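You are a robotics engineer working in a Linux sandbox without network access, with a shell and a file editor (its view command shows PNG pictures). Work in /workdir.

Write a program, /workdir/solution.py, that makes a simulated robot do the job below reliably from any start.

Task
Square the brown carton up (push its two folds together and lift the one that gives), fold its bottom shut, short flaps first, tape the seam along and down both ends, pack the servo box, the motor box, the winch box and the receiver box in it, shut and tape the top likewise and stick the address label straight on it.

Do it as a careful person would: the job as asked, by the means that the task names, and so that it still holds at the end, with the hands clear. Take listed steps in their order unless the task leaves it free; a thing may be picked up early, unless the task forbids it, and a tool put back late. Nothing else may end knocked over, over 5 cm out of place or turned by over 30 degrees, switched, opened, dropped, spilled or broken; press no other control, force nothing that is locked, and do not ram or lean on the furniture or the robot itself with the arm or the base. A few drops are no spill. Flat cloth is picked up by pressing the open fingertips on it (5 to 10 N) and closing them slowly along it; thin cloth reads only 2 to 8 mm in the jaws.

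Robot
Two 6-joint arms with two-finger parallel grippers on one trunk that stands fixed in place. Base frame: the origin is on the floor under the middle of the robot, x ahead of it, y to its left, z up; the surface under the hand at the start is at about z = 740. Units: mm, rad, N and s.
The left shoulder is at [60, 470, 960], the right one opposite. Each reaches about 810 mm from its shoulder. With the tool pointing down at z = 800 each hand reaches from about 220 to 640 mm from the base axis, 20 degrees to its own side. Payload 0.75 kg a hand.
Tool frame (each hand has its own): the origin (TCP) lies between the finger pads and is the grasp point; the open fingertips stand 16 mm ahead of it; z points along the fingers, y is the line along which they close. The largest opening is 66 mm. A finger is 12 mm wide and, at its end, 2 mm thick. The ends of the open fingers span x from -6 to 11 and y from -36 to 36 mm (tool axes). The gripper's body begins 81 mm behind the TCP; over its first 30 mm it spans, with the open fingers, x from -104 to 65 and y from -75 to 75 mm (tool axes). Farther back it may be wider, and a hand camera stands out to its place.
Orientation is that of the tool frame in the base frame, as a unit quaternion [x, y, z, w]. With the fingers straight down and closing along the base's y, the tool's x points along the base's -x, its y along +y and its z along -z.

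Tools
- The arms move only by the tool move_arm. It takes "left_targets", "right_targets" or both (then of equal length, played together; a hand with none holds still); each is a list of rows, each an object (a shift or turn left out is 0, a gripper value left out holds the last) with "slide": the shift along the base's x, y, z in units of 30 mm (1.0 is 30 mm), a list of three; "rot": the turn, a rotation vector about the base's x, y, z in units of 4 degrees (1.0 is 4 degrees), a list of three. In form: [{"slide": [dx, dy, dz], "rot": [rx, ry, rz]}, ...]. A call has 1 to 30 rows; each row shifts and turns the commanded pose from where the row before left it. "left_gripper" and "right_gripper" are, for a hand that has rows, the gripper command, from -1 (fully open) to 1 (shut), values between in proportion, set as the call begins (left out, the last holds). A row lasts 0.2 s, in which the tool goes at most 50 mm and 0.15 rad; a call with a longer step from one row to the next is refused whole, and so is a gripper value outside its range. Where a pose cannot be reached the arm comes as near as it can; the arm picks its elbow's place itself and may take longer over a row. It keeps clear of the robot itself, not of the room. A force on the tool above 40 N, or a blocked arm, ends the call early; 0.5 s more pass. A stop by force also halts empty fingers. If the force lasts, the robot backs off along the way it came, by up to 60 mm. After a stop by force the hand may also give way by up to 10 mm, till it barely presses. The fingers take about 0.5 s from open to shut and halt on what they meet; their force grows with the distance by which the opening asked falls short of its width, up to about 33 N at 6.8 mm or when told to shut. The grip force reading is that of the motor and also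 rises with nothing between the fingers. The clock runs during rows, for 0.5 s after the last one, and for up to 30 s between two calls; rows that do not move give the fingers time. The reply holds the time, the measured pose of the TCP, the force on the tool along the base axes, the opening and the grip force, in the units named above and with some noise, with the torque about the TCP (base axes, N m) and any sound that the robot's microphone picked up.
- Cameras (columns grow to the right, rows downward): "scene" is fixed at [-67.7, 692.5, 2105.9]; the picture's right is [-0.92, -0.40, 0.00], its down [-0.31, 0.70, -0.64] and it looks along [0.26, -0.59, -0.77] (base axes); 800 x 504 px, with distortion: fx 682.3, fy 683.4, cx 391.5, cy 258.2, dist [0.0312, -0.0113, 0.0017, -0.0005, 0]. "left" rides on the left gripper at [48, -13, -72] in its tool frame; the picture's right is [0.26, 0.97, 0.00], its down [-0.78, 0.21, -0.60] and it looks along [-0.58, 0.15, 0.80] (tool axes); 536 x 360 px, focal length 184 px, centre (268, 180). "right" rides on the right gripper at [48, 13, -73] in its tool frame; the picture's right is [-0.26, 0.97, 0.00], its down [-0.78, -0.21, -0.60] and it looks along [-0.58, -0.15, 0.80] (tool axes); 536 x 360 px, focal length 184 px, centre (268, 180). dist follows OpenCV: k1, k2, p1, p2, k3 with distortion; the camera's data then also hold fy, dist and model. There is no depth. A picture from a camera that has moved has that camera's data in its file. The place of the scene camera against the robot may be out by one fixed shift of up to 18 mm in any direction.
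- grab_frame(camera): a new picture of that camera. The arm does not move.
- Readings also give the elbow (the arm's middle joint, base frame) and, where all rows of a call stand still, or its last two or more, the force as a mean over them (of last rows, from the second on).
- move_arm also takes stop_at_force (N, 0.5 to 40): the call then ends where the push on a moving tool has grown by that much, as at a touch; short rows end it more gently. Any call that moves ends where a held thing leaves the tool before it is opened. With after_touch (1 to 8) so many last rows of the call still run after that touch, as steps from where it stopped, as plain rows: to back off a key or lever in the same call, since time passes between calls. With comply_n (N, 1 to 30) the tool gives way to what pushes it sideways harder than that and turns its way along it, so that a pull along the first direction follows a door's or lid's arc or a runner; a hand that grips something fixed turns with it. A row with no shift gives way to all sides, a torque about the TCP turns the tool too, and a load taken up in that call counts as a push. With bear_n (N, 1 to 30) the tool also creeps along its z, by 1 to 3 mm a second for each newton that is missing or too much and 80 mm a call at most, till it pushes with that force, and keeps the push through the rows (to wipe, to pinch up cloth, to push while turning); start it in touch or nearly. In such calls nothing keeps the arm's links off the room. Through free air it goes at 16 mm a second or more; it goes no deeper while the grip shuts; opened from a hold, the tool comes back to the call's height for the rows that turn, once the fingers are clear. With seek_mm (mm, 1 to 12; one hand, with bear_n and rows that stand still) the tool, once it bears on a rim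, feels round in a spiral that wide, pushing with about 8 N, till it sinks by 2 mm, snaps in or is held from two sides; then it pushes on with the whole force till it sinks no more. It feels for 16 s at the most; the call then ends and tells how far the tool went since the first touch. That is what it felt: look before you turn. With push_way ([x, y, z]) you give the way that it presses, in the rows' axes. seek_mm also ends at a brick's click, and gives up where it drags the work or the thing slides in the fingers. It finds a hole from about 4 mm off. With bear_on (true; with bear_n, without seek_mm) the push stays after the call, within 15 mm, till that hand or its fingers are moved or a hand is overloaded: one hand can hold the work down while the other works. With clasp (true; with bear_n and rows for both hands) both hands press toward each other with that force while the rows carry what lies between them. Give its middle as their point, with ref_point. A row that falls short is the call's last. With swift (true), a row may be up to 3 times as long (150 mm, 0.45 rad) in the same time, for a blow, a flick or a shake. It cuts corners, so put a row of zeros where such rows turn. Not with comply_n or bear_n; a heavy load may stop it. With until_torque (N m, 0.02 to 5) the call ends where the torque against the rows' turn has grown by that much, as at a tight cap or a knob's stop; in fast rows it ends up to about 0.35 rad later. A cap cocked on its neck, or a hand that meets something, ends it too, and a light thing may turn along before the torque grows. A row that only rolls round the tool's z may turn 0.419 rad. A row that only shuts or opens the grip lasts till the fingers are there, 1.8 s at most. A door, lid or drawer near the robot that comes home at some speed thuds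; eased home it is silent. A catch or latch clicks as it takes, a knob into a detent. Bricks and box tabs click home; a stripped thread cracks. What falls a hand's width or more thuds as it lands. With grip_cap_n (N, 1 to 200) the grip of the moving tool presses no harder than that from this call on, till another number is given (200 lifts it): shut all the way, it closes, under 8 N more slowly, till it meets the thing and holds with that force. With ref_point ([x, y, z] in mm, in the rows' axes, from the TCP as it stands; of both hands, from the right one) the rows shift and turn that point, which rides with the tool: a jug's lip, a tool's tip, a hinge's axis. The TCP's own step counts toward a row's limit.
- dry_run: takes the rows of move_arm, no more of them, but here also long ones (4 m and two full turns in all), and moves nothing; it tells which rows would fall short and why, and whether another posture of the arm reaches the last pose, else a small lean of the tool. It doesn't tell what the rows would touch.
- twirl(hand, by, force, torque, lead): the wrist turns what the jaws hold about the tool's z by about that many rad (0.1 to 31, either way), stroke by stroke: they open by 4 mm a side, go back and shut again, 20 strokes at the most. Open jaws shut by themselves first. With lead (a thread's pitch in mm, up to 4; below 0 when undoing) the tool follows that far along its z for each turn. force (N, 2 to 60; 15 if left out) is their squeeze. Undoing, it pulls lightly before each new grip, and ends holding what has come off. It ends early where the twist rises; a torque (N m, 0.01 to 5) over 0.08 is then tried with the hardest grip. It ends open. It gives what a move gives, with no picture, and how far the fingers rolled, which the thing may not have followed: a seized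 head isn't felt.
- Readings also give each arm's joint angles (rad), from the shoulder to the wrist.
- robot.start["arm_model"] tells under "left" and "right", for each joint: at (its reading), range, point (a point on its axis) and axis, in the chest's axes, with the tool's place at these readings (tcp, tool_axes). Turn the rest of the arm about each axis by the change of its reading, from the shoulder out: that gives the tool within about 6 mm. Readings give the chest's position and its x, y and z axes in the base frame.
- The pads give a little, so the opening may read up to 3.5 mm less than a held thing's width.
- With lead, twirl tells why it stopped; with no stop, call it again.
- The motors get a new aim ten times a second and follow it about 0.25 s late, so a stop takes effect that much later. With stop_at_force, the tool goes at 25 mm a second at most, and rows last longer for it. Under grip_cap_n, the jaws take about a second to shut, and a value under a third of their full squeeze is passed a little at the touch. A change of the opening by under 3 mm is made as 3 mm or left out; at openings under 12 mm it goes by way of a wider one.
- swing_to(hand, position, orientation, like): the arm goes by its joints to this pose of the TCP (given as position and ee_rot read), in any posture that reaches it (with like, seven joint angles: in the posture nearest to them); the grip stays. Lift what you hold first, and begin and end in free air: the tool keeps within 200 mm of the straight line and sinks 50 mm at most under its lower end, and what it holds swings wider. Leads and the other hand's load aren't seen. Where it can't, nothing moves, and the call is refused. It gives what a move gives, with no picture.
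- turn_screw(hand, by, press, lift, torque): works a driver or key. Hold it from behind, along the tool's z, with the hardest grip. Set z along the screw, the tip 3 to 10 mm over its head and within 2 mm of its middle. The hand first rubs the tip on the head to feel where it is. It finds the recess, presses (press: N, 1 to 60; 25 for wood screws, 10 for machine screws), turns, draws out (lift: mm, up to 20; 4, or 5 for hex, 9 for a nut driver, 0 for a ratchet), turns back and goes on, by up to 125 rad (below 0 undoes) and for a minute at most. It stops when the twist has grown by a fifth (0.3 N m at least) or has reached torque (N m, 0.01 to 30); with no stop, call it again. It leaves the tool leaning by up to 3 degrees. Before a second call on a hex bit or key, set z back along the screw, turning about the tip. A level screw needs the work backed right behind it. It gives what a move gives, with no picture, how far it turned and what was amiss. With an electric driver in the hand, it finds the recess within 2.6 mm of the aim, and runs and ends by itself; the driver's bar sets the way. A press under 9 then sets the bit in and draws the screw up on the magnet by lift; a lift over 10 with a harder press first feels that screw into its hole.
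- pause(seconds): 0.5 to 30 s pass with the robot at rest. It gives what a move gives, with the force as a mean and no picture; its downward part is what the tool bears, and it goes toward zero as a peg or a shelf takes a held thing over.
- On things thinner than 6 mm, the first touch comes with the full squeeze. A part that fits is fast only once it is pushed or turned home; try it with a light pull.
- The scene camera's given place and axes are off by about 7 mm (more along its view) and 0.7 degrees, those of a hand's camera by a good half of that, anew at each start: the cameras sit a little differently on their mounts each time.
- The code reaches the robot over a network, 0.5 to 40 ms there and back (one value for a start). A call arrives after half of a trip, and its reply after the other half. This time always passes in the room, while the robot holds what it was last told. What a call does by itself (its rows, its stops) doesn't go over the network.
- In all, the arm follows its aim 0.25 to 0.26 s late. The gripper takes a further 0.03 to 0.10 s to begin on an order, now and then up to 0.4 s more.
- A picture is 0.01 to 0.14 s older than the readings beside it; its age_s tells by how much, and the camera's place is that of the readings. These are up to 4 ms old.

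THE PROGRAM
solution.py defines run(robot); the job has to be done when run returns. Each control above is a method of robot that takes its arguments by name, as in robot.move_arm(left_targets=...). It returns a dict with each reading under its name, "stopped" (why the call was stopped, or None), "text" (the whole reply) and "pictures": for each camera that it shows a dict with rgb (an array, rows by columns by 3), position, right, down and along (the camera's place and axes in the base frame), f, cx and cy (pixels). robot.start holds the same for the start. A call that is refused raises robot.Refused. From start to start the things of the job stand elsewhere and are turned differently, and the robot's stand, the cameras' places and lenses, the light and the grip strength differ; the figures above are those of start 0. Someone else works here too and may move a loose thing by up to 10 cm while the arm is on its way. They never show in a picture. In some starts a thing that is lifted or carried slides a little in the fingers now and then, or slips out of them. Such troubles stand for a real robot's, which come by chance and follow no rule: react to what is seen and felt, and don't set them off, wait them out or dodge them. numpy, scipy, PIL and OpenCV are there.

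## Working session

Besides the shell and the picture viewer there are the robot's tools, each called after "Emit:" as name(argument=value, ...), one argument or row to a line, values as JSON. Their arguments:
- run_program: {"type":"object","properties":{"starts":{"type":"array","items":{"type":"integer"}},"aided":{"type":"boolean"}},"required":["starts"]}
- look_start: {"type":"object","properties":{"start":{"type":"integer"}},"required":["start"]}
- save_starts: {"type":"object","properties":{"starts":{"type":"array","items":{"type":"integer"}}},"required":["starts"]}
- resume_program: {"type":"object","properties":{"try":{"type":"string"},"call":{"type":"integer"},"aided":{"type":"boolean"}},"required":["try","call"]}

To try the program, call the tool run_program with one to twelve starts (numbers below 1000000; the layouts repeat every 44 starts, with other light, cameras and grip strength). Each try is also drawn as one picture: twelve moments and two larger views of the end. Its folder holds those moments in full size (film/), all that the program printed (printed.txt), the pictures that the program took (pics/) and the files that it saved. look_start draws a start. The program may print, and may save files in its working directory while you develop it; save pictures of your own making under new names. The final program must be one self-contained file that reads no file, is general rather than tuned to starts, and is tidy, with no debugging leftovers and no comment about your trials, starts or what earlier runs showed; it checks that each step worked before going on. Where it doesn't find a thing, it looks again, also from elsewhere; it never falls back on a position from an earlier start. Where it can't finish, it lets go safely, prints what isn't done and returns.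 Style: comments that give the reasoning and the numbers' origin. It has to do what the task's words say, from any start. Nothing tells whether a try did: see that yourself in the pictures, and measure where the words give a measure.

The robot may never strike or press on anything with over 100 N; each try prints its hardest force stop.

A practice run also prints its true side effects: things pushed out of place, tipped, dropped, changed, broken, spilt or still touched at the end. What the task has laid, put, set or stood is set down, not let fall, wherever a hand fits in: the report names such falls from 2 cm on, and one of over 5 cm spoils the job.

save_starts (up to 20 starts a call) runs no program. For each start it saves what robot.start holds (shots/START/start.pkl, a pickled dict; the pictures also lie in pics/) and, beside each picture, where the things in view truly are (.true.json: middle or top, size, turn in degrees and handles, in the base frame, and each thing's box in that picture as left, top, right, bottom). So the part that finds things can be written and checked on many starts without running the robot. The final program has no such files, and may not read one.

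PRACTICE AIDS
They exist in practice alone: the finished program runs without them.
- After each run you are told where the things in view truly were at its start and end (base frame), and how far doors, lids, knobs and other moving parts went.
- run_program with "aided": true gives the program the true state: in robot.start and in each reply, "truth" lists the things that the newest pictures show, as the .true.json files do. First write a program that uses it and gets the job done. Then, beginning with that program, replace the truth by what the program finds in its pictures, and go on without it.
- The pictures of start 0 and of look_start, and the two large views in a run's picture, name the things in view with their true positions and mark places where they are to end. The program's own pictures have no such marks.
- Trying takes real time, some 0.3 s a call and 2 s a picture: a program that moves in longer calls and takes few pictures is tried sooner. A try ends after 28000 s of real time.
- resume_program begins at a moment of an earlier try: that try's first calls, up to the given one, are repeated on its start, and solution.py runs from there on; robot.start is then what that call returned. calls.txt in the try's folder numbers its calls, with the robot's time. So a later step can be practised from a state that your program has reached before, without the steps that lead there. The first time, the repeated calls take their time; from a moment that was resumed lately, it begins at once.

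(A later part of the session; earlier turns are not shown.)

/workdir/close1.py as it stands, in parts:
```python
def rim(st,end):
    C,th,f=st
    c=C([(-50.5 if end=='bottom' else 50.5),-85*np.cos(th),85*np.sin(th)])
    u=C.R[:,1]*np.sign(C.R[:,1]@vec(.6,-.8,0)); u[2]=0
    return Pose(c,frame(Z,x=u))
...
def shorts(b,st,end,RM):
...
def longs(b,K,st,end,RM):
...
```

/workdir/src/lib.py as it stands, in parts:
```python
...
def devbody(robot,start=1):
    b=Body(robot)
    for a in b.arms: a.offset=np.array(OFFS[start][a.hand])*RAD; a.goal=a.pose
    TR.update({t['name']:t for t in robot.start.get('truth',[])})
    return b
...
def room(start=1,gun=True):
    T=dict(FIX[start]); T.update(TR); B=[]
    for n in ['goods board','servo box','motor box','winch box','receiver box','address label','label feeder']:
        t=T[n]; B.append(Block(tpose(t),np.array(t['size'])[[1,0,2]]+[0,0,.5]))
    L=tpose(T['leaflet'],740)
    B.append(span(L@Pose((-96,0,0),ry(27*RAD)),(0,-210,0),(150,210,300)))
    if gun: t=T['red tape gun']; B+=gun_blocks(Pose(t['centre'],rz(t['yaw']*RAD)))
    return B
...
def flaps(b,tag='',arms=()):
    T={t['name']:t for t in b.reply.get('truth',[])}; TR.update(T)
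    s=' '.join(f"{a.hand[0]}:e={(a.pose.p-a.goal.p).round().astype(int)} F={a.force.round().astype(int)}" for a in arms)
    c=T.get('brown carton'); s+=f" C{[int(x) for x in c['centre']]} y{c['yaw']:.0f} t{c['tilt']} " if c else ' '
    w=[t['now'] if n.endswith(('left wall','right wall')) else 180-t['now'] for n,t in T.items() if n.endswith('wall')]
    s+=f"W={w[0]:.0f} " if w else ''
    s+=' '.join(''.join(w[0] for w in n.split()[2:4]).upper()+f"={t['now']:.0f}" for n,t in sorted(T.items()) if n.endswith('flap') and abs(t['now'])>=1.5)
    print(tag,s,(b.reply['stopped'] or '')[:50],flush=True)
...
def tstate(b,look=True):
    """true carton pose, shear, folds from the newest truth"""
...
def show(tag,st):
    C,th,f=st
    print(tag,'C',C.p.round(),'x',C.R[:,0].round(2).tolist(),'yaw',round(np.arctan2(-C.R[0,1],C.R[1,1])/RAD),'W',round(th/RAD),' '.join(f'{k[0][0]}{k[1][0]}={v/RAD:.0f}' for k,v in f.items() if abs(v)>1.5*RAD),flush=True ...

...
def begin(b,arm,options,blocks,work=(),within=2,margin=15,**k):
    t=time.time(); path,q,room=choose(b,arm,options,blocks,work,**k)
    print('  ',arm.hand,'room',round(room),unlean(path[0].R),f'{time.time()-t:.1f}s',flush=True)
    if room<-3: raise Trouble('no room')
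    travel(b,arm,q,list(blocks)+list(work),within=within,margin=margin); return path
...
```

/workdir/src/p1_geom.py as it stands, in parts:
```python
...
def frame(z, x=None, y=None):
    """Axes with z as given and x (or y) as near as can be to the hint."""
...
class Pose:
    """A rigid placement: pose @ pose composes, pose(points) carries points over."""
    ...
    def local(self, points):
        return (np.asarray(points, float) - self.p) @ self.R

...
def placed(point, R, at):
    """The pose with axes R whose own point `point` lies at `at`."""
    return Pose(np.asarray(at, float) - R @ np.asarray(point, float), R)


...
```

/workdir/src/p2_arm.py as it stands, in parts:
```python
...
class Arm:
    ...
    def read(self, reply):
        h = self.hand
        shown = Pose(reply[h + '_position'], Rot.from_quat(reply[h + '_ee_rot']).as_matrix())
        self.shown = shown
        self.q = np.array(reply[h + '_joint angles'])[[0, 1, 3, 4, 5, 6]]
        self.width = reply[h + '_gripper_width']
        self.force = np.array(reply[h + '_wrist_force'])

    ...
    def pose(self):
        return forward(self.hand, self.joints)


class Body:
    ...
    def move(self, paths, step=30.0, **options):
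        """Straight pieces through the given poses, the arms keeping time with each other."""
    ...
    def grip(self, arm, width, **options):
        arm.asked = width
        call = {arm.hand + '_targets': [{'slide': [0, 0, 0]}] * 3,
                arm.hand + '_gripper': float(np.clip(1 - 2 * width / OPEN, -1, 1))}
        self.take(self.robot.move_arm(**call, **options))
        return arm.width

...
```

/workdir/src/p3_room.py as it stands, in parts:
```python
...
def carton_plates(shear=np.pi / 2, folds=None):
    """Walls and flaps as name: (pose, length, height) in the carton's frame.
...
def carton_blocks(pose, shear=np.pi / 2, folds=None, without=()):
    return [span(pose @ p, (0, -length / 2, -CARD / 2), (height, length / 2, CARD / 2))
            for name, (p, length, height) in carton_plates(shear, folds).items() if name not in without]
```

```bash
cd /workdir; cat src/lib.py; cat close1.py; cat solution.py
```

```text
# development loader: all parts in one namespace
import glob as _g, os as _o, pickle, time, sys
for _f in sorted(_g.glob('/workdir/src/p[0-9]*.py')):
    exec(compile(open(_f).read(), _f, 'exec'), globals())
np.set_printoptions(precision=1, suppress=True, linewidth=170)
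OFFS={1:{'right':[-0.83,1.17,-1.28,1.17,2.34,-2.11],'left':[-1.23,-0.33,-0.03,2.79,0.33,0.36]},
      5:{'right':[-0.73,-1.26,1.22,2.45,-1.4,1.3],'left':[0.54,0.81,-0.94,-2.27,0.45,-0.82]}}
def load(f): return pickle.load(open(f,'rb'))
def say(b,arm,tag=''):
    p=arm.pose
    print(f"t={b.reply['time_s']} {tag} {arm.hand[0]} p={p.p} err={p.p-arm.goal.p} {turn_of(p.R@arm.goal.R.T)/RAD} F={arm.force} w={arm.width} {b.reply['stopped'] or ''}",flush=True)
    for l in b.reply['text'].split('\n'):
        if not l.startswith(('left','right','chest','time_s')): print('   >>',l)
TR={}
def shot(b,c,name=None,quiet=False):
    r=b.robot.grab_frame(camera=c); pic=r['pictures'][c]
    T={t['name']:t for t in r.get('truth',[])}; TR.update(T)
    if name:
        cv2.imwrite(name+'.png',pic['rgb'][:,:,::-1]); pickle.dump((pic,T,{k:v for k,v in b.reply.items() if k!='pictures'}),open(name+'.pkl','wb'))
    if not quiet: print('   ',name,brief(T),flush=True)
    return pic
def brief(T):
    s=''
    for n,t in T.items():
        if n in('brown carton','red tape gun'): s+=f"{n[-6:]} {[int(x) for x in t['centre']]} y{t['yaw']:.0f} t{t['tilt']} | "
    for n,t in sorted(T.items(),key=lambda kv:kv[0].split()[::-1]):
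        if 'now' in t: s+=''.join(w[0] for w in n.split()[2:]).upper()+f"={t['now']:.0f} "
    return s
def devbody(robot,start=1):
    b=Body(robot)
    for a in b.arms: a.offset=np.array(OFFS[start][a.hand])*RAD; a.goal=a.pose
    TR.update({t['name']:t for t in robot.start.get('truth',[])})
    return b
def tpose(t,z=None):
    c=np.array(t['centre'],float)
    if z is not None: c[2]=z
    return Pose(c,rz((t['yaw']+90)*RAD))
FIX={1:{'label feeder':dict(centre=[545,82,777],size=[120,118,75],yaw=-90),'leaflet':dict(centre=[730,-218,873],size=[420,193,265],yaw=-90),
        'red tape gun':dict(centre=[467,-516,769],size=[307,125,58],yaw=4),
        'goods board':dict(centre=[316,133,744],size=[200,190,9],yaw=-93),'servo box':dict(centre=[272,185,765],size=[66,48,32],yaw=-93),
        'motor box':dict(centre=[267,86,769],size=[68,44,40],yaw=-93),'winch box':dict(centre=[366,180,767],size=[64,46,36],yaw=-93),
        'receiver box':dict(centre=[363,90,761],size=[60,44,24],yaw=-94),'address label':dict(centre=[519,82,815],size=[76,114,0],yaw=-90)}}
def gun_blocks(G):
    return [span(G,(-154,-30,-29),(-25,-4,18)),span(G,(-20,-45,-29),(95,63,29)),span(G,(90,-63,-29),(154,-10,29))]
def room(start=1,gun=True):
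    T=dict(FIX[start]); T.update(TR); B=[]
    for n in ['goods board','servo box','motor box','winch box','receiver box','address label','label feeder']:
        t=T[n]; B.append(Block(tpose(t),np.array(t['size'])[[1,0,2]]+[0,0,.5]))
    L=tpose(T['leaflet'],740)
    B.append(span(L@Pose((-96,0,0),ry(27*RAD)),(0,-210,0),(150,210,300)))
    if gun: t=T['red tape gun']; B+=gun_blocks(Pose(t['centre'],rz(t['yaw']*RAD)))
    return B
TOP=Block(Pose([600,-200,700]),[1400,1800,80])
def lean(az,tilt,roll):
    """tool pointing down, tilted by `tilt` so that it points toward azimuth az; roll 0 = camera underneath/behind"""
    return rz(az*RAD)@ry(-tilt*RAD)@DOWN@rz(roll*RAD)
def rank(hand,cands,blocks,width,n=5,cap=15):
    out=[]
    for key,poses in cands:
        for k in (0,1):
            q=inverse(hand,poses[0])[0][k]; c=99; jr=9; re=999
            for P in poses:
                q=follow(hand,P,q); re=min(re,inverse(hand,P)[1]); jr=min(jr,joint_room(q))
                if re<8 or jr<.1: break
                B=arm_balls(hand,q,width); c=min(c,clearance(B,blocks),clearance(B[B[:,3]>5],[TOP]))
            else: out.append((round(c,1),key,k,round(re),round(jr,2)))
    out.sort(key=lambda o:-o[0]); return out[:n]
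def tell(b,tag='',arms=None):
    T={t['name']:t for t in b.reply.get('truth',[])}; TR.update(T)
    s=' '.join(f"{a.hand[0]}:err={a.pose.p-a.goal.p} F={a.force.round(0).astype(int)}" for a in (arms or b.arms))
    w=[t['now'] for n,t in T.items() if n.endswith(('left wall','right wall'))]
    print(tag,s,'|',brief({k:v for k,v in T.items() if 'wall' not in k}),'W',w[:1],(b.reply['stopped'] or '')[:70],flush=True)
def campose(pic): return Pose(pic['position'],np.column_stack([pic['right'],pic['down'],pic['along']]))
def truecam(f,hand='right',start=1):
    pic,T,rep=load(f)
    a=Arm(hand); a.offset=np.array(OFFS[start][hand])*RAD; a.read(rep)
    return pic,a.pose@a.shown.inv()@campose(pic),a,T
def rectify(pic,cam,plane,x0,x1,y0,y1,s=3,step=20):
    """view of plane (its x to the right, y up)"""
    u,v=np.meshgrid(np.arange(x0,x1,1/s),np.arange(y1,y0,-1/s))
    P=cam.local(plane(np.stack([u,v,0*u],-1)))
    z=np.where(P[...,2]>1,P[...,2],1e-3)
    m=cv2.remap(np.ascontiguousarray(pic['rgb'][:,:,::-1]),(pic['f']*P[...,0]/z+pic['cx']).astype('f4'),(pic['f']*P[...,1]/z+pic['cy']).astype('f4'),cv2.INTER_CUBIC)
    o=m.copy()
    for x in range(int(np.ceil(x0/step))*step,int(x1),step): cv2.line(o,(int((x-x0)*s),0),(int((x-x0)*s),9999),(0,255,0),1); cv2.putText(m,str(x),(int((x-x0)*s),12),0,.4,(0,255,255)); cv2.putText(o,str(x),(int((x-x0)*s),12),0,.4,(0,255,255))
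    for y in range(int(np.ceil(y0/step))*step,int(y1),step): cv2.line(o,(0,int((y1-y)*s)),(9999,int((y1-y)*s)),(0,255,0),1); cv2.putText(m,str(y),(0,int((y1-y)*s)),0,.4,(0,255,255)); cv2.putText(o,str(y),(0,int((y1-y)*s)),0,.4,(0,255,255))
    return cv2.addWeighted(m,.75,o,.25,0)
def nomcam(hand):
    s=SIDE[hand]
    return Pose([48,-13*s,-72.5],frame([-0.58,0.15*s,0.8],x=vec(0.26*s,0.97,0)))
def lookat(b,arm,at,eye,blocks=(),rolls=range(0,360,15)):
    best=None
    for roll in rolls:
        P=Pose(eye,frame(np.array(at,float)-eye,y=-Z)@rz(roll*RAD))@nomcam(arm.hand).inv()
        q=follow(arm.hand,P,arm.joints)
        if inverse(arm.hand,P)[1]>10 and joint_room(q)>.15 and clearance(arm_balls(arm.hand,q,66),list(blocks)+[TOP])>8:
            d=np.abs(q-arm.joints).sum()
            if best is None or d<best[0]: best=(d,P)
def raw(b,name):
    for t in b.reply.get('truth',[]):
        if name in t['name']: print('     ',{k:v for k,v in t.items() if k!='box'})
def extra(b):
    for l in b.reply['text'].split('\n'):
        if not l.startswith(('left','right','chest','time_s')): print('   >>',l)
ROLLER=vec(141.5,-50.5,0)
def gunR(beta,yaw=0):
    be=beta*RAD
    return rz(yaw*RAD)@np.column_stack([vec(0,np.cos(be),-np.sin(be)),vec(0,np.sin(be),np.cos(be)),X])
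def names(b): print('     ',[t['name'].replace('brown carton','') for t in b.reply.get('truth',[])])
def ang(n):
    t=TR.get('brown carton '+n); return t['now']*RAD if t else 0.
def tcarton(b=None,C=None):
    if b is not None: TR.update({t['name']:t for t in b.reply.get('truth',[])})
    folds={(w,e):ang(f'{w} {e} flap') for w in WALLS for e in ('top','bottom')}
    return carton_blocks(C or tpose(TR['brown carton'],740),ang('left wall'),folds)
TIP=vec(2,0,16)
def bestR(b,arm,pts,blocks,azs=range(0,360,15),tilts=range(0,91,15),rolls=range(0,360,30),point=TIP,n=3,width=0,show=True,cap=12):
    S=Space(b,arm,blocks); S.width=width; out=[]
    for t in tilts:
        for az in (azs if t else list(azs)[:1]):
            for r in rolls:
                R=lean(az,t,r); P=[placed(point,R,p) for p in pts]
                for q in postures(arm.hand,P[0]):
                    tr=traced(arm.hand,q,between(P,30))
                    if tr is None or min(abs(x[4]) for x in tr)<.25: continue
                    c=99
                    for x in tr:
                        B=arm_balls(arm.hand,x,width,arm.load); B=B[B[:,3]>5]
                        c=min(c,S.blocks.clearance(B),apart(B,S.other))
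                        if c<-5: break
                    out.append((min(c,cap)-np.abs(q-arm.joints)@REACH/500,round(c),(az,t,r),q))
    out.sort(key=lambda o:-o[0])
    if show: print(arm.hand,[(o[1],o[2]) for o in out[:n]])
    return lean(*out[0][2]),out[0][3]
def enter(b,arm,poses,blocks,within=2,margin=15):
    """travel to poses[0] in a posture from which all poses can be followed"""
    c=[(np.abs(q-arm.joints)@REACH-400*min(.5,min(abs(x[4]) for x in tr)),i,q) for i,q in enumerate(postures(arm.hand,poses[0])) for tr in [traced(arm.hand,q,between(poses,15))] if tr]
    if not c: raise Trouble('no posture '+str([(q.round(2)) for q in inverse(arm.hand,poses[0])[0]])+str([round(inverse(arm.hand,p)[1]) for p in poses]))
    travel(b,arm,min(c)[2],blocks,within=within,margin=margin)
def flaps(b,tag='',arms=()):
    T={t['name']:t for t in b.reply.get('truth',[])}; TR.update(T)
    s=' '.join(f"{a.hand[0]}:e={(a.pose.p-a.goal.p).round().astype(int)} F={a.force.round().astype(int)}" for a in arms)
    c=T.get('brown carton'); s+=f" C{[int(x) for x in c['centre']]} y{c['yaw']:.0f} t{c['tilt']} " if c else ' '
    w=[t['now'] if n.endswith(('left wall','right wall')) else 180-t['now'] for n,t in T.items() if n.endswith('wall')]
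    s+=f"W={w[0]:.0f} " if w else ''
    s+=' '.join(''.join(w[0] for w in n.split()[2:4]).upper()+f"={t['now']:.0f}" for n,t in sorted(T.items()) if n.endswith('flap') and abs(t['now'])>=1.5)
    print(tag,s,(b.reply['stopped'] or '')[:50],flush=True)
def seeall(b):
    shot(b,'scene',None,True)
def tstate(b,look=True):
    """true carton pose, shear, folds from the newest truth"""
    if look:
        T={}
        for c in ('scene','right','left'):
            T.update({t['name']:t for t in b.robot.grab_frame(camera=c).get('truth',[])})
            if sum(n.endswith('flap') for n in T)>=7: break
    else: T={t['name']:t for t in b.reply['truth']}
    TR.update(T)
    return tfit(T)
def tfit(T):
    from scipy.optimize import least_squares
    W={n.split()[2]:t for n,t in T.items() if n.endswith('wall')}
    th=[t['now'] if w!='back' else 180-t['now'] for w,t in W.items()]
    th=(th[0] if th else TR['brown carton left wall']['now'])*RAD
    folds={(w,e):ang(f'{w} {e} flap') for w in WALLS for e in ('top','bottom')}
    pl=carton_plates(th,folds); A=[];B=[]
    for n,t in T.items():
        k=n.split()[2:]
        if n=='brown carton': key='front'
        elif n.endswith('wall'): key=k[0]
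        elif n.endswith('flap'): key=(k[0],k[1])
        else: continue
        p,l,h=pl[key]; A.append(p([h/2,0,0])); B.append(t['centre'])
    A=np.array(A);B=np.array(B,float)
    R=Rot.align_vectors(B-B.mean(0),A-A.mean(0))[0].as_matrix()
    C=Pose(B.mean(0)-R@A.mean(0),R)
    return C,th,folds
def show(tag,st):
    C,th,f=st
    print(tag,'C',C.p.round(),'x',C.R[:,0].round(2).tolist(),'yaw',round(np.arctan2(-C.R[0,1],C.R[1,1])/RAD),'W',round(th/RAD),' '.join(f'{k[0][0]}{k[1][0]}={v/RAD:.0f}' for k,v in f.items() if abs(v)>1.5*RAD),flush=True)

def unlean(R,C=None):
    if C is not None: R=C.T@R
    z=R[:,2]; az=np.arctan2(z[1],z[0])/RAD; t=np.arccos(-z[2])/RAD; M=lean(az,t,0).T@R
    return round(az),round(t),round(np.arctan2(M[1,0],M[0,0])/RAD)
def begin(b,arm,options,blocks,work=(),within=2,margin=15,**k):
    t=time.time(); path,q,room=choose(b,arm,options,blocks,work,**k)
    print('  ',arm.hand,'room',round(room),unlean(path[0].R),f'{time.time()-t:.1f}s',flush=True)
    if room<-3: raise Trouble('no room')
    travel(b,arm,q,list(blocks)+list(work),within=within,margin=margin); return path
_take=Body.take
def _loud(self,reply):
    _take(self,reply)
    for l in reply.get('text','').split('\n'):
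        if l.strip() and not l.startswith(('left','right','chest','time_s','stops so far')) and not getattr(self,'quiet',False): print('   >>',l[:230],flush=True)
Body.take=_loud
def flap_tip(st,name,phi,r,s=0.,off=2.5):
    C,th,f=st
    p,l,h=carton_plates(th,{name:phi*RAD})[name]
    return (C@p)([r,s,-off])
def foldpath(st,name,angles,roll=90,s=0.,t0=25,r=68,side=0):
    C,th,f=st; H=C@carton_plates(th)[name][0]   # x up along the open flap, z inward
    out=[]
    for a in angles:
        t=t0*np.clip((75-a)/45,0,1)*RAD
        z=rx(0)@vec(-np.cos(t),np.sin(side*RAD),-np.sin(t))
        R=H.R@frame(z,y=Z*(1 if roll==90 else -1))
        off=2.5+(85-r)*np.sin(max(0,t+21*RAD-a*RAD))
        p=ry(-a*RAD)@vec(r,s,-off)-X*4*np.clip((45-a)/20,0,1)
        out.append(placed(TIP,R,H(p)))
    return out
def bend(b,arm,name,top,RM,tell=True):
    st=tstate(b); opts=bend_opts(st,name,top)
    b.grip(arm,34)
    path=begin(b,arm,opts,RM+carton_blocks(*st,without=[name]),carton_blocks(*st,without=[k for k in carton_plates() if k!=name]))
    b.go(arm,path[1],step=12,within=2); w=b.grip(arm,0)
    b.go(arm,*path[2:-1],step=9); flaps(b,f'bend {name[0]} w={w}',[arm])
    b.grip(arm,26); b.go(arm,path[-1],step=12)
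def press(b,arm,name,top,RM,r=62):
    st=tstate(b); show('   ',st); C,th,f=st; a0=f[name]/RAD
    A=list(np.arange(a0,top,12))+[top]
    b.grip(arm,0)
    pts=[flap_tip(st,name,a,r) for a in A]; pts=[pts[0]+Z*45]+pts
    opts=[[placed(TIP,lean(az,t,ro),p) for p in pts] for az,t in [(0,0)]+[(a,t) for a in range(0,360,45) for t in (15,30)] for ro in range(0,360,30)]
    path=begin(b,arm,opts,RM+carton_blocks(*st,without=[name]),carton_blocks(*st,without=[k for k in carton_plates() if k!=name]))
    b.go(arm,*path[1:],step=9); flaps(b,f'press {name[0]}',[arm])
    b.go(arm,path[-1].shifted(Z*40),path[0].shifted(Z*30),step=15)

class Mock:
    """kinematic stand-in: perfect tracking, no physics"""
    class Refused(Exception): pass
    def __init__(s,q=None):
        s.q={'left':vec(0.981,0.712,0.579,0,1.866,0.977),'right':vec(0.206,0.126,1.677,0,1.349,0.202)}
        LEAD[:]=0; s.q.update(q or {}); s.w={'left':66.,'right':66.}; s.t=0; s.calls=0; s.start=s.reply(); s.truth=[]
    def reply(s):
        r={'time_s':round(s.t,1),'stopped':None,'text':'','pictures':{},'truth':getattr(s,'truth',[])}
        for h in SIDE:
            P=forward(h,s.q[h]); r[h+'_position']=P.p; r[h+'_ee_rot']=Rot.from_matrix(P.R).as_quat()
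            r[h+'_joint angles']=np.insert(s.q[h],2,0); r[h+'_gripper_width']=s.w[h]; r[h+'_wrist_force']=np.zeros(3)
        return r
    def move_arm(s,**k):
        s.calls+=1
        for h in SIDE:
            rows=k.get(h+'_targets') or []
            P=forward(h,s.q[h])
            for row in rows:
                P=Pose(P.p+30*np.array(row.get('slide',[0,0,0])),turn(4*RAD*np.array(row.get('rot',[0,0,0]),float))@P.R)
                s.q[h]=follow(h,P,s.q[h])
                if joint_room(s.q[h])<0 or inverse(h,P)[1]<0: print('  MOCK: out of reach',h,P.p,s.q[h].round(2))
            if h+'_gripper' in k: s.w[h]=(1-k[h+'_gripper'])*33
        s.t+=.5+.2*max(len(k.get(h+'_targets') or []) for h in SIDE)
        return s.reply()
    def swing_to(s,hand,position,orientation,like): s.q[hand]=np.delete(like,2); s.t+=3; s.calls+=1; return s.reply()
    def pause(s,seconds): s.t+=seconds; return s.reply()
def upright(W,psi,bottom_up=True):
    return placed((135.5,0,85),rz(psi*RAD)@ry(90*RAD),vec(*W,740)) if bottom_up else placed((-54,0,85),rz(psi*RAD)@ry(-90*RAD),vec(*W,740))
def bend_opts(st,name,top,r=70):
    C,th,f=st; H,l,_=carton_plates(th)[name]; H=C@H; a0=f.get(name,0)/RAD
    A=list(np.arange(a0,top,12))+[top]; opts=[]
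    for sk in (0,-20,20,-40,40,-60,60):
        for s in ((0,-20,20) if name[0] in('left','right') else (0,-70*np.sign(sk))):
            for roll in (1,-1):
                G=Pose([r,s,0],frame(vec(-np.cos(sk*RAD),np.sin(sk*RAD),0),y=Z*roll))
                p=[H@Pose(R=ry(-a*RAD))@G for a in A]
                opts.append([p[0]@Pose([0,0,-50])]+p+[p[-1]@Pose([0,0,-40])])
    return opts
def rim(st,end):
    C,th,f=st
    c=C([(-50.5 if end=='bottom' else 50.5),-85*np.cos(th),85*np.sin(th)])
    u=C.R[:,1]*np.sign(C.R[:,1]@vec(.6,-.8,0)); u[2]=0
    return Pose(c,frame(Z,x=u))
def onshort(side,phi,r,s,o=3.):
    a=phi*RAD; return vec(side*(120-r*np.sin(a)+o*np.cos(a)),s,-3.5+r*np.cos(a)+o*np.sin(a))
def onlong(side,phi,r,s,o=3.):
    a=phi*RAD; return vec(s,side*(85-r*np.sin(a)+o*np.cos(a)),r*np.cos(a)+o*np.sin(a))
def shorts(b,st,end,RM):
    L,Rt=b.left,b.right; K=rim(st,end); B=RM+carton_blocks(*st); s=42
    b.move({L:[L.pose],Rt:[Rt.pose]},grips={L:0,Rt:66})
    A=[0,15,30,45,60,75,92]
    ol=[[placed(TIP,RL,K(onshort(-1,0,64,s,45)))]+[placed(TIP,RL,K(onshort(-1,a,64-a/7,s))) for a in A] for az in (0,10,20,-10) for t in (40,50,60,70) for r in (0,90,180,270) for RL in [K.R@lean(az,t,r)]]
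    sq=(Pose(st[0]([0,-85*np.cos(st[1]),85*np.sin(st[1])-85]),st[0].R),np.pi/2,{}); S=[('left',end),('right',end)]
    pl=begin(b,L,ol,RM+carton_blocks(*sq,without=S),B)
    RR=K.R@frame(-Z,x=-Y); Bf=vec(2,34*np.sign(RR[:,1]@K.R[:,0]),16)
    pr=[placed(Bf,RR,K(onshort(1,0,110,s,30))),placed(Bf,RR,K(onshort(1,0,68,s,30)))]+[placed(Bf,RR,K(onshort(1,a,68+a/15,s))) for a in A]
    wedge=[placed(TIP,RR,K([x,s,z])) for x,z in ((3,-6),(0,-16),(0,-24))]
    enter(b,Rt,pr+wedge,B); b.go(Rt,pr[1],step=12,within=2)
    b.move({L:pl[1:5],Rt:pr[2:6]},step=7); flaps(b,'45',b.arms)
    b.move({L:pl[5:],Rt:pr[6:]},step=7); flaps(b,'92',b.arms)
    b.go(Rt,*wedge,step=5); flaps(b,'wedge',b.arms)
    b.go(L,pl[-1].shifted(K.R@vec(-15,0,20)),placed(TIP,pl[0].R,K([-170,s,70])),step=12)
    st=tstate(b); show('Lout',st); return st

def longs(b,K,st,end,RM):
    L,Rt=b.left,b.right; C,th,f=st
    fs={('left',end):np.pi/2,('right',end):np.pi/2}
    A=[0,15,30,45,60,75,90]
    ol=[[placed(TIP,RL,K(onlong(-1,0,66,-85,40)))]+[placed(TIP,RL,K(onlong(-1,a,66,-85,3+12*max(0,1-a/60)))) for a in A] for az in (5,15,25,35) for t in (40,50,60,70) for r in (0,180) for RL in [K.R@lean(az,t,r)]]
    near=[n for n in (('front',end),('back',end)) if K.local((C@carton_plates()[n][0]).p)[1]<0]
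    pl=begin(b,L,ol,RM+carton_blocks(C,np.pi/2,fs,without=near),carton_blocks(C,np.pi/2,fs))
    b.go(L,*pl[1:5],step=7); flaps(b,'l45',b.arms)
    b.go(L,*pl[5:],pl[-1].shifted(-Z*4),step=7,press=[L]); flaps(b,'l90',b.arms)
    b.go(Rt,Rt.pose.shifted(Z*130),step=15); st=tstate(b); show('Rout',st); K=rim(st,end)
    opts=[]
    for sg in (1,-1):
        for t in (0,15):
            RR=K.R@rx(t*RAD)@frame(-Z,x=X*sg); Bf=vec(2,34*np.sign(RR[:,1]@K.R[:,1]),16)
            opts.append([placed(Bf,RR,K(onlong(1,0,115,30,22))),placed(Bf,RR,K(onlong(1,0,68,30,22)))]+[placed(Bf,RR,K(onlong(1,a,68,30))) for a in A[:-1]]+[placed(TIP,K.R@frame(-Z,x=X*sg),K([30,-12,0]))])
    pr=begin(b,Rt,opts,RM,carton_blocks(*st))
    b.go(Rt,*pr[1:6],step=7); flaps(b,'r45',b.arms)
    b.go(Rt,*pr[6:],pr[-1].shifted(-Z*3),step=7,press=[Rt]); flaps(b,'r90',b.arms)
    b.go(L,L.pose.shifted(Z*40),step=10,grips={L:60})
    shut=carton_blocks(st[0],np.pi/2,{(w,end):np.pi/2 for w in WALLS})
    ol=[[placed(TIP,RL,K([-80,0,z])) for z in (35,6)] for az in (-30,-40) for t in (35,45,55) for r in (0,180) for RL in [K.R@lean(az,t,r)]]
    pl=begin(b,L,ol,RM+shut)
    b.go(L,pl[1].shifted(-Z*10),step=5,press=[L]); flaps(b,'hold',b.arms)
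    b.go(Rt,Rt.pose.shifted(Z*100),step=15); show('closed',tstate(b))
import sys; sys.path.insert(0,'/workdir/src')
from lib import *
exec(open('/workdir/close1.py').read())
def run(robot):
    b=devbody(robot); L,Rt=b.left,b.right
    RM=room(); st=tstate(b)
    st=shorts(b,st,'bottom',RM)
    longs(b,rim(st,'bottom'),st,'bottom',RM)
```

```bash
cd /workdir; cat runs/025_start1/solution.py; echo ------; cat runs/027_start1/solution.py; echo -----; ls runs/034_start1 runs/034_start1/film; cat runs/034_start1/printed.txt; cat mont.py
```

```text
import sys; sys.path.insert(0,'/workdir/src')
from lib import *
def run(robot):
    b=devbody(robot); L,Rt=b.left,b.right
    C=tpose(TR['brown carton'],740)
    RL=lean(-75,35,270); pl=lambda y,z: placed(TIP,RL,C([10,y,z]))
    RR=lean(90,20,90); s=-np.sign(RR[1,1]); F=vec(2,33*s,16)
    pr=lambda y,z: placed(F,RR,C([0,y,z]))
    b.move({L:[pl(135,150)],Rt:[pr(-305,120)]},grips={L:0})
    b.go(L,pl(128,30),within=2); b.go(Rt,pr(-303,30),within=2)
    b.go(L,pl(125,1),within=2,step=10); b.go(Rt,pr(-301,2),within=2,step=10)
    b.go(Rt,pr(-256,2),step=4,press=[Rt]); flaps(b,'push',b.arms)
    b.go(Rt,*[pr(-258+z*z/340,z) for z in (10,20,30,40,55)],step=4,press=[Rt]); flaps(b,'z55',b.arms)
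    def arc(th,dy,dz):
        b.go(Rt,pr(dy-170*np.cos(th*RAD),170*np.sin(th*RAD)-dz),step=6,press=[Rt]); flaps(b,f'th{th}',b.arms)
    for th in (30,40,50,60,70): arc(th,-105,14)
    arc(80,-107,24)
    b.go(L,pl(150,4),step=6); flaps(b,'lout',b.arms)
    b.go(L,pl(160,40),pl(260,200),step=20)
    for th in (90,100,110,120,130,140): arc(th,-110-(th-90)*.4,24)
    for th in (130,120,110,100,90,80,70,60,50): arc(th,-120-max(0,th-90)*.4,14)
    b.go(Rt,Rt.pose.shifted([0,-15,10]),Rt.pose.shifted([0,-20,100]))
    st=tstate(b); show('free',st)
------
import sys; sys.path.insert(0,'/workdir/src')
from lib import *
def run(robot):
    b=devbody(robot); L,Rt=b.left,b.right
    st=tstate(b); show('0',st); RM=room(); C,th,f=st
    b.go(L,L.pose.shifted([-30,60,60]))
    h=170*np.sin(th); yc=-85*np.cos(th)
    b.grip(Rt,60)
    W=vec(345,-130,740); psi=-70*RAD
    def cart(al,ps,P): return placed((135.5,yc,0),rz(ps)@ry(al*RAD),P)
    P0=C([135.5,yc,0]); P1=W-rz(psi)@vec(h/2,0,0); Pm=W-vec(h/2,0,0)
    cs=[cart(a,C.yaw*(1-t),P0+t*(Pm-P0)) for a,t in ((25,0.05),(35,.3),(50,.75),(65,1),(78,1),(90,1))]
    cs+=[cart(90,psi*t,W-rz(psi*t)@vec(h/2,0,0)+Z*3) for t in (.33,.67,1)]
    opts=[]
    for az in (0,15,30,45):
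        for roll in (90,270):
            G=Pose([-60,0,0],lean(az,90,roll)); K=Pose([-50.5,yc,h+2])
            g=C@K@Pose(R=ry(27*RAD))@G
            opts.append([(g@Pose([0,0,-50])).shifted(-Z*14),g.shifted(-Z*14),g]+[c@K@G for c in cs])
    path=begin(b,Rt,opts,RM,carton_blocks(*st)); say(b,Rt)
    b.go(Rt,path[1],step=10,within=2); say(b,Rt); b.go(Rt,path[2],step=4,grips={Rt:0},rest=2); print('w',Rt.width); flaps(b,'grip',[Rt])
    b.go(Rt,*path[3:5],step=12); show('35',tstate(b))
    b.go(Rt,*path[5:7],step=12); show('65',tstate(b))
    b.go(Rt,*path[7:9],step=12); show('90',tstate(b))
    b.go(Rt,*path[9:],step=15); show('yaw',tstate(b))
    b.go(Rt,path[-1].shifted(-Z*3),within=2)
    b.grip(Rt,40); b.go(Rt,Rt.pose.shifted(-Rt.pose.R[:,2]*80)); st=tstate(b); show('free',st)
-----
runs/034_start1:
calls.txt
film
film.png
pics
printed.txt
solution.py

runs/034_start1/film:
00_84s.png
01_85s.png
02_85s.png
03_90s.png
04_96s.png
05_96s.png
06_103s.png
07_103s.png
08_111s.png
09_111s.png
10_111s.png
11_111s.png
   left room 15 (-44, 40, -90) 0.3s
45 l:e=[-6 -5 -3] F=[-18  27   2] r:e=[ 14 -22   7] F=[20 -4  9] C[269, -196, 876] y-43 t90 W=46 BB=-20 BT=-6 LB=2 LT=6 RB=29 
   >> stopped in row 6 (left hand): the force on the tool passed its limit at 40 N (the readings are from after the stop); the commanded pose is now the measured one
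92 l:e=[0 0 0] F=[ 0 -1  1] r:e=[0 0 0] F=[-2 -3  4] C[277, -210, 877] y-42 t90 W=49 BB=-26 BT=-3 LT=6 RB=37 stopped in row 6 (left hand): the force on the too
   >> stopped in row 15 (right hand): the force on the tool passed its limit at 40 N (the readings are from after the stop); the commanded pose is now the measured one
wedge l:e=[7 4 0] F=[ 1 -2  3] r:e=[0 0 0] F=[-3 -4  0] C[289, -233, 877] y-37 t90 W=62 BB=-30 BT=4 FB=-2 LB=8 LT=6 RB=51 stopped in row 15 (right hand): the force on the t
Lout C [ 284. -180.  880.] x [0.05, 0.16, -0.99] yaw 59 W 76 lt=6 lb=3 bb=-25 rb=24
   left room -5 (-26, 70, 0) 0.0s
Traceback (most recent call last):
  File "solution.py", line 8, in run
    longs(b,rim(st,'bottom'),st,'bottom',RM)
    ~~~~~^^^^^^^^^^^^^^^^^^^^^^^^^^^^^^^^^^^
  File "<string>", line 33, in longs
  File "/workdir/src/lib.py", line 190, in begin
    if room<-3: raise Trouble('no room')
                ^^^^^^^^^^^^^^^^^^^^^^^^
lib.Trouble: no room
import sys,cv2,numpy as np
# usage: mont.py out cols scale files...
out,cols,sc=sys.argv[1],int(sys.argv[2]),float(sys.argv[3])
ims=[]
for f in sys.argv[4:]:
    crop=None;rot=False
    if f.endswith('@r'): f=f[:-2];rot=True
    if ':' in f: f,c=f.split(':'); crop=[int(x) for x in c.split(',')]
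    m=cv2.imread(f)
    if crop: m=m[crop[1]:crop[3],crop[0]:crop[2]]
    if rot: m=m[::-1,::-1]
    m=cv2.resize(m,None,fx=sc,fy=sc,interpolation=cv2.INTER_CUBIC if sc>1 else cv2.INTER_AREA)
    cv2.putText(m,f.split('/')[-1][:-4],(4,14),0,0.5,(0,255,255),1)
    ims.append(m)
H=max(m.shape[0] for m in ims);W=max(m.shape[1] for m in ims)
rows=(len(ims)+cols-1)//cols
O=np.zeros((rows*H,cols*W,3),np.uint8)
for i,m in enumerate(ims): O[(i//cols)*H:(i//cols)*H+m.shape[0],(i%cols)*W:(i%cols)*W+m.shape[1]]=m
cv2.imwrite(out,O)
```

View /workdir/start0/pics/000_scene.png

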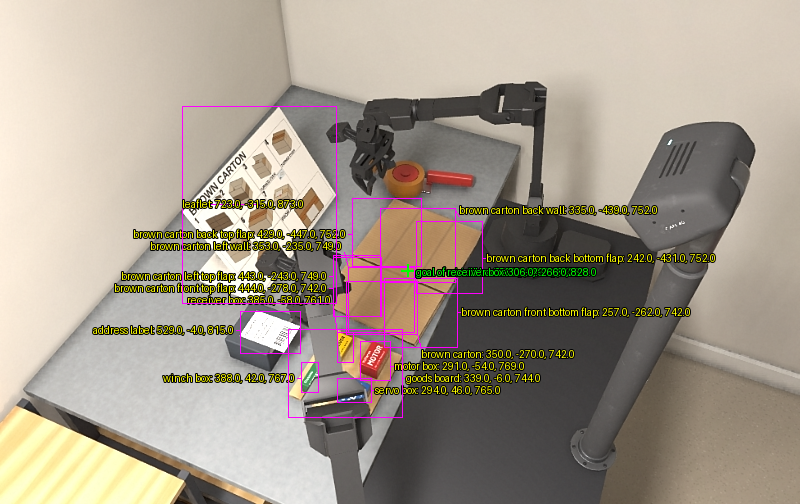

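View /workdir/runs/034_start1/film.png

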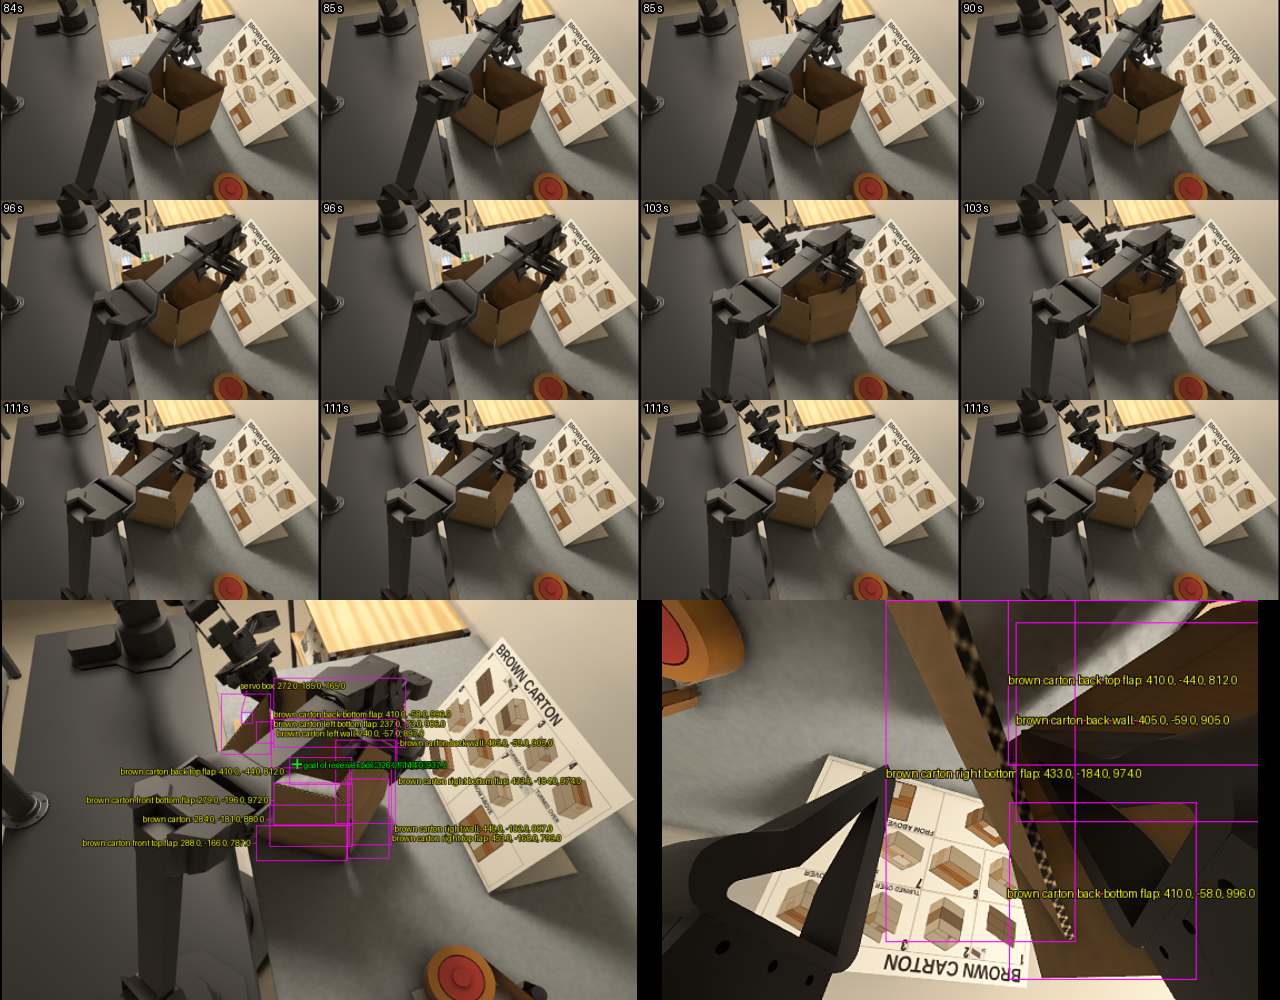

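```bash
cd /workdir; ls v | head -80; cat runs/027_start1/printed.txt; cat runs/027_start1/calls.txt | tail -32 | cut -c1-110
```

```text
a.png
b.png
m.png
   >> taken
0 C [ 403. -136.  743.] x [1.0, -0.04, 0.02] yaw -3 W 52 bt=-5
   >> left joints allow a turn about the tool's z of: [3.491, -2.443]
   >> stops so far: 1, the hardest at 40 N
   >> right joints allow a turn about the tool's z of: [2.967, -2.967]
   >> stops so far: 1, the hardest at 40 N
   right room 15 (-2, 64, -90) 0.1s
   >> right joints allow a turn about the tool's z of: [2.094, -3.84]
   >> stops so far: 1, the hardest at 40 N
   >> right joints allow a turn about the tool's z of: [2.094, -4.014]
   >> stops so far: 1, the hardest at 40 N
   >> right joints allow a turn about the tool's z of: [2.094, -3.84]
   >> stops so far: 1, the hardest at 40 N
t=66.8  r p=[ 248.7 -183.3  911.6] err=[ 0.1 -1.3 -1.1] [-0.1  0.1 -0.5] F=[ 0.7 -5.3 -0.7] w=59.9 
   >> stops so far: 1, the hardest at 40 N
   >> right joints allow a turn about the tool's z of: [1.92, -4.014]
   >> stops so far: 1, the hardest at 40 N
   >> right joints allow a turn about the tool's z of: [1.92, -4.014]
   >> stops so far: 1, the hardest at 40 N
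t=69.0  r p=[ 294.  -182.8  889.8] err=[ 0.5  1.1 -1.1] [ 0.1  0.2 -0. ] F=[ 1.1 -3.9 -2.1] w=59.9 
   >> stops so far: 1, the hardest at 40 N
   >> right joints allow a turn about the tool's z of: [2.094, -3.84]
   >> stops so far: 1, the hardest at 40 N
w 3.3
grip r:e=[1 3 1] F=[ 1 -1 -8] C[396, -123, 754] y-93 t5 W=48 BB=-15 BT=-5 LT=3 
   >> right joints allow a turn about the tool's z of: [2.618, -3.316]
   >> stops so far: 1, the hardest at 40 N
35 C [ 361. -146.  805.] x [0.89, -0.04, -0.46] yaw -3 W 64 lt=5 bt=-5 bb=-7
   >> right joints allow a turn about the tool's z of: [3.316, -2.793]
   >> stops so far: 1, the hardest at 40 N
65 C [ 274. -118.  828.] x [0.77, -0.02, -0.64] yaw -1 W 68 lt=5 bt=-5 bb=-17
   >> right joints allow a turn about the tool's z of: [3.665, -2.269]
   >> stops so far: 1, the hardest at 40 N
90 C [ 252. -104.  877.] x [-0.0, -0.01, -1.0] yaw -1 W 66 lt=5 bt=-4 bb=-2
   >> right joints allow a turn about the tool's z of: [2.618, -3.316]
   >> stops so far: 1, the hardest at 40 N
yaw C [288. -45. 876.] x [0.0, -0.0, -1.0] yaw -68 W 80 lt=6 bt=-4
   >> right joints allow a turn about the tool's z of: [2.618, -3.491]
   >> stops so far: 1, the hardest at 40 N
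   >> right joints allow a turn about the tool's z of: [2.618, -3.491]
   >> stops so far: 1, the hardest at 40 N
   >> right joints allow a turn about the tool's z of: [2.618, -3.491]
   >> stops so far: 1, the hardest at 40 N
   >> right joints allow a turn about the tool's z of: [2.618, -3.491]
   >> stops so far: 1, the hardest at 40 N
   >> right joints allow a turn about the tool's z of: [2.618, -3.491]
   >> stops so far: 1, the hardest at 40 N
   >> right joints allow a turn about the tool's z of: [2.618, -3.491]
   >> stops so far: 1, the hardest at 40 N
   >> right joints allow a turn about the tool's z of: [2.618, -3.316]
   >> stops so far: 1, the hardest at 40 N
free C [293. -43. 876.] x [0.0, -0.0, -1.0] yaw -70 W 80 lt=6 bt=-4 bb=-3
47 58.8 s move_arm
48 60.0 s move_arm
49 65.4 s move_arm
50 66.1 s move_arm
51 66.8 s move_arm
52 68.3 s move_arm
53 69.0 s move_arm
54 70.8 s move_arm
55 73.5 s move_arm
56 73.5 s grab_frame
57 75.8 s move_arm
58 75.8 s grab_frame
59 75.9 s grab_frame
60 75.9 s grab_frame
61 78.6 s move_arm
62 78.7 s grab_frame
63 78.7 s grab_frame
64 78.7 s grab_frame
65 82.0 s move_arm
66 82.0 s grab_frame
67 82.1 s grab_frame
68 82.1 s grab_frame
69 82.8 s move_arm
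70 83.5 s move_arm
71 84.6 s move_arm
72 85.3 s move_arm
73 86.0 s move_arm
74 87.3 s move_arm
75 88.4 s move_arm
76 88.5 s grab_frame
77 88.5 s grab_frame
78 88.5 s grab_frame
```

```bash
cd /workdir; cat > sq2.py <<'E'
def plate(C,th,name): return C@carton_plates(th)[name][0]
def stand(centre,psi,th,end):
    """carton standing with its middle over `centre`"""
    R=rz(psi*RAD)@ry((90 if end=='bottom' else -90)*RAD)
    return placed((135.5 if end=='bottom' else -54,-85*np.cos(th),85*np.sin(th)+1.75),R,vec(*centre,740))
def middle(st): return st[0]([0,-85*np.cos(st[1]),85*np.sin(st[1])+1.75])[:2]
def psi_of(C): return np.arctan2(-C.R[0,1],C.R[1,1])/RAD
def square(b,W,psi,RM):
    L,Rt=b.left,b.right; st=tstate(b); C,th,f=st; BK=('back','bottom'); FR=('front','bottom')
    G=plate(C,th,BK).inv()@Rt.pose; print(G.p)
    m,p0=middle(st),psi_of(C)
    b.go(Rt,*[plate(stand(m+t*(W-m),p0+t*(psi-p0),th,'bottom'),th,BK)@G for t in (.33,.67,1)],step=12,within=2)
    st=tstate(b); show('placed',st); C,th,f=st; m,p0=middle(st),psi_of(C)
    G=plate(C,th,BK).inv()@Rt.pose
    way=[(stand(m+t*(W-m),p0+t*(psi-p0),a,'bottom'),a) for t in (0,.5,1) for a in [th+t*(93*RAD-th)]]
    opts=[]
    for sk in (-20,-40,-60):
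        for roll in (1,-1):
            g=Pose([66,-88,0],frame(vec(-np.cos(sk*RAD),-np.sin(sk*RAD),0),y=Z*roll))
            p=[plate(c,a,FR)@g for c,a in way]
            opts.append([p[0]@Pose([0,0,-50])]+p)
    b.grip(L,50)
    pl=begin(b,L,opts,RM+carton_blocks(*st,without=[FR]),carton_blocks(*st,without=[k for k in carton_plates() if k!=FR]))
    print(C.local(pl[1].p))
    b.go(L,pl[1],step=12,within=2); print('w',b.grip(L,0))
    b.move({L:pl[2:],Rt:[plate(c,a,BK)@G for c,a in way[1:]]},step=6); flaps(b,'sq',b.arms)
    b.move({L:[L.goal],Rt:[Rt.goal]}); flaps(b,'sq',b.arms)
    b.move({L:[L.goal],Rt:[Rt.goal]},grips={L:30,Rt:30},rest=2)
    b.move({a:[a.pose@Pose([0,0,-60])] for a in b.arms},step=15)
    st=tstate(b); show('free',st); return st
E
cat > solution.py <<'E'
import sys; sys.path.insert(0,'/workdir/src')
from lib import *
exec(open('/workdir/close1.py').read()); exec(open('/workdir/sq2.py').read())
def run(robot):
    b=devbody(robot); L,Rt=b.left,b.right
    RM=room()
    st=square(b,vec(385,-160),40,RM)
    st=shorts(b,st,'bottom',RM)
    longs(b,rim(st,'bottom'),st,'bottom',RM)
E
python -c "
import sys; sys.path.insert(0,'src')
from lib import *
exec(open('sq2.py').read())
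C=stand((385,-160),40,90*RAD,'bottom'); print(C.local(plate(C,90*RAD,('front','bottom'))([66,-88,0])), C.local(plate(C,90*RAD,('front','bottom'))([66,-88,0])+plate(C,90*RAD,('front','bottom')).R@vec(-np.cos(-40*RAD),-np.sin(-40*RAD),0)*10))
"
```

```text
[-116.5   88.     1.7] [-108.8   81.6    1.8]
```

Emit:
resume_program(
  try="027_start1",
  call=61,
  aided=true,
)

```text
start 1: the program crashed; ended at 84 s after 10 calls; force stops 0; side effects: post carton back bottom is still touched; picture: runs/035_start1/film.png
truly, at the start (base frame, mm): brown carton middle [395.0, -148.0, 742.0], turned -90.0 degrees; servo box middle [289.0, 159.0, 765.0], turned -96.0 degrees; brown carton inside top [350.0, -148.0, 828.0], turned -90.0 degrees; motor box middle [279.0, 59.0, 769.0], turned -96.0 degrees; winch box middle [382.0, 149.0, 767.0], turned -96.0 degrees; receiver box middle [372.0, 50.0, 761.0], turned -96.0 degrees; address label middle [519.0, 82.0, 815.0], turned -90.0 degrees; goods board middle [331.0, 104.0, 744.0], turned -96.0 degrees; brown carton back wall middle [395.0, -318.0, 752.0], turned to 178.0 degrees (shut 90.0, open 0.0); brown carton back bottom flap middle [301.0, -318.0, 752.0], turned to 0.0 degrees (shut 90.0, open 0.0); brown carton left wall middle [395.0, -113.0, 749.0], turned to 2.0 degrees (shut 90.0, open 0.0); brown carton front bottom flap middle [301.0, -148.0, 742.0], turned to 0.0 degrees (shut 90.0, open 0.0); brown carton left bottom flap middle [305.0, -113.0, 749.0], turned to 0.0 degrees (shut 90.0, open 0.0); brown carton right wall middle [395.0, -353.0, 745.0], turned to 2.0 degrees (shut 90.0, open 0.0); brown carton right bottom flap middle [305.0, -353.0, 745.0], turned to -0.0 degrees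 (shut 90.0, open 0.0); brown carton back top flap middle [489.0, -318.0, 752.0], turned to 0.0 degrees (shut 90.0, open 0.0)
truly, at the end (base frame, mm): brown carton middle [295.0, -164.0, 876.0], turned -51.0 degrees; servo box middle [272.0, 185.0, 765.0], turned -93.0 degrees; brown carton inside top [363.0, -110.0, 921.0], turned -51.0 degrees; motor box middle [267.0, 86.0, 769.0], turned -93.0 degrees; winch box middle [366.0, 180.0, 767.0], turned -93.0 degrees; receiver box middle [363.0, 90.0, 761.0], turned -94.0 degrees; address label middle [519.0, 82.0, 815.0], turned -90.0 degrees; brown carton back bottom flap middle [467.0, -135.0, 970.0], turned to -1.1 degrees (shut 90.0, open 0.0); brown carton back wall middle [466.0, -135.0, 876.0], turned to 120.2 degrees (shut 90.0, open 0.0); brown carton left bottom flap middle [305.0, -55.0, 966.0], turned to 0.0 degrees (shut 90.0, open 0.0); brown carton right bottom flap middle [457.0, -245.0, 966.0], turned to -0.0 degrees (shut 90.0, open 0.0); brown carton front bottom flap middle [296.0, -164.0, 970.0], turned to 1.0 degrees (shut 90.0, open 0.0); brown carton left wall middle [305.0, -55.0, 876.0], turned to 59.8 degrees (shut 90.0, open 0.0); brown carton right wall middle [457.0, -245.0, 876.0], turned to 59.8 degrees (shut 90.0, open 0.0); brown carton back top flap middle [470.0, -132.0, 782.0], turned to -7.4 degrees (shut 90.0, open 0.0); brown carton left top flap middle [305.0, -59.0, 786.0], turned to 5.5 degrees (shut 90.0, open 0.0)
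truly, parts that move: brown carton back wall turns from 90 (shut) to 0 (open) degrees: 178 at the start, 114.2 to 178 on the way, 120.2 at the end; brown carton back bottom flap turns from 90 (shut) to 0 (open) degrees: 0 at the start, -2.1 to 0 on the way, -1.1 at the end; brown carton left wall turns from 90 (shut) to 0 (open) degrees: 2 at the start, 2 to 65.8 on the way, 59.8 at the end; brown carton front bottom flap turns from 90 (shut) to 0 (open) degrees: 0 at the start, 0 to 1 on the way, 1 at the end; brown carton left bottom flap turns from 90 (shut) to 0 (open) degrees: 0 at the start, 0 to 0 on the way, 0 at the end; brown carton right wall turns from 90 (shut) to 0 (open) degrees: 2 at the start, 2 to 65.8 on the way, 59.8 at the end; brown carton right bottom flap turns from 90 (shut) to 0 (open) degrees: -0 at the start, -0 to -0 on the way, -0 at the end; brown carton back top flap turns from 90 (shut) to 0 (open) degrees: 0 at the start, -7.4 to 0 on the way, -7.4 at the end
[55.1 48.6 -2.8]
placed C [ 296. -163.  876.] x [-0.0, 0.0, -1.0] yaw 39 W 60 lt=6 bt=-7
   left room -7 (-51, 40, 180) 0.0s
Traceback (most recent call last):
  File "solution.py", line 7, in run
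    st=square(b,vec(385,-160),40,RM)
  File "<string>", line 23, in square
  File "/workdir/src/lib.py", line 190, in begin
    if room<-3: raise Trouble('no room')
                ^^^^^^^^^^^^^^^^^^^^^^^^
lib.Trouble: no room
```

```bash
cd /workdir; python - <<'E'
s=open('sq2.py').read()
s=s.replace("""    G=plate(C,th,BK).inv()@Rt.pose
    way""","""    G=plate(C,th,BK).inv()@Rt.pose; G=Pose([64,-80,0],G.R)
    b.grip(Rt,24); b.go(Rt,plate(C,th,BK)@G,step=15,within=2); b.grip(Rt,0)
    way""").replace("[66,-88,0]","[68,-55,0]").replace("(-20,-40,-60)","(-20,-35,-50)").replace("b.grip(L,50)","b.grip(L,40)")
open('sq2.py','w').write(s)
E
```

```text
(no output)
```

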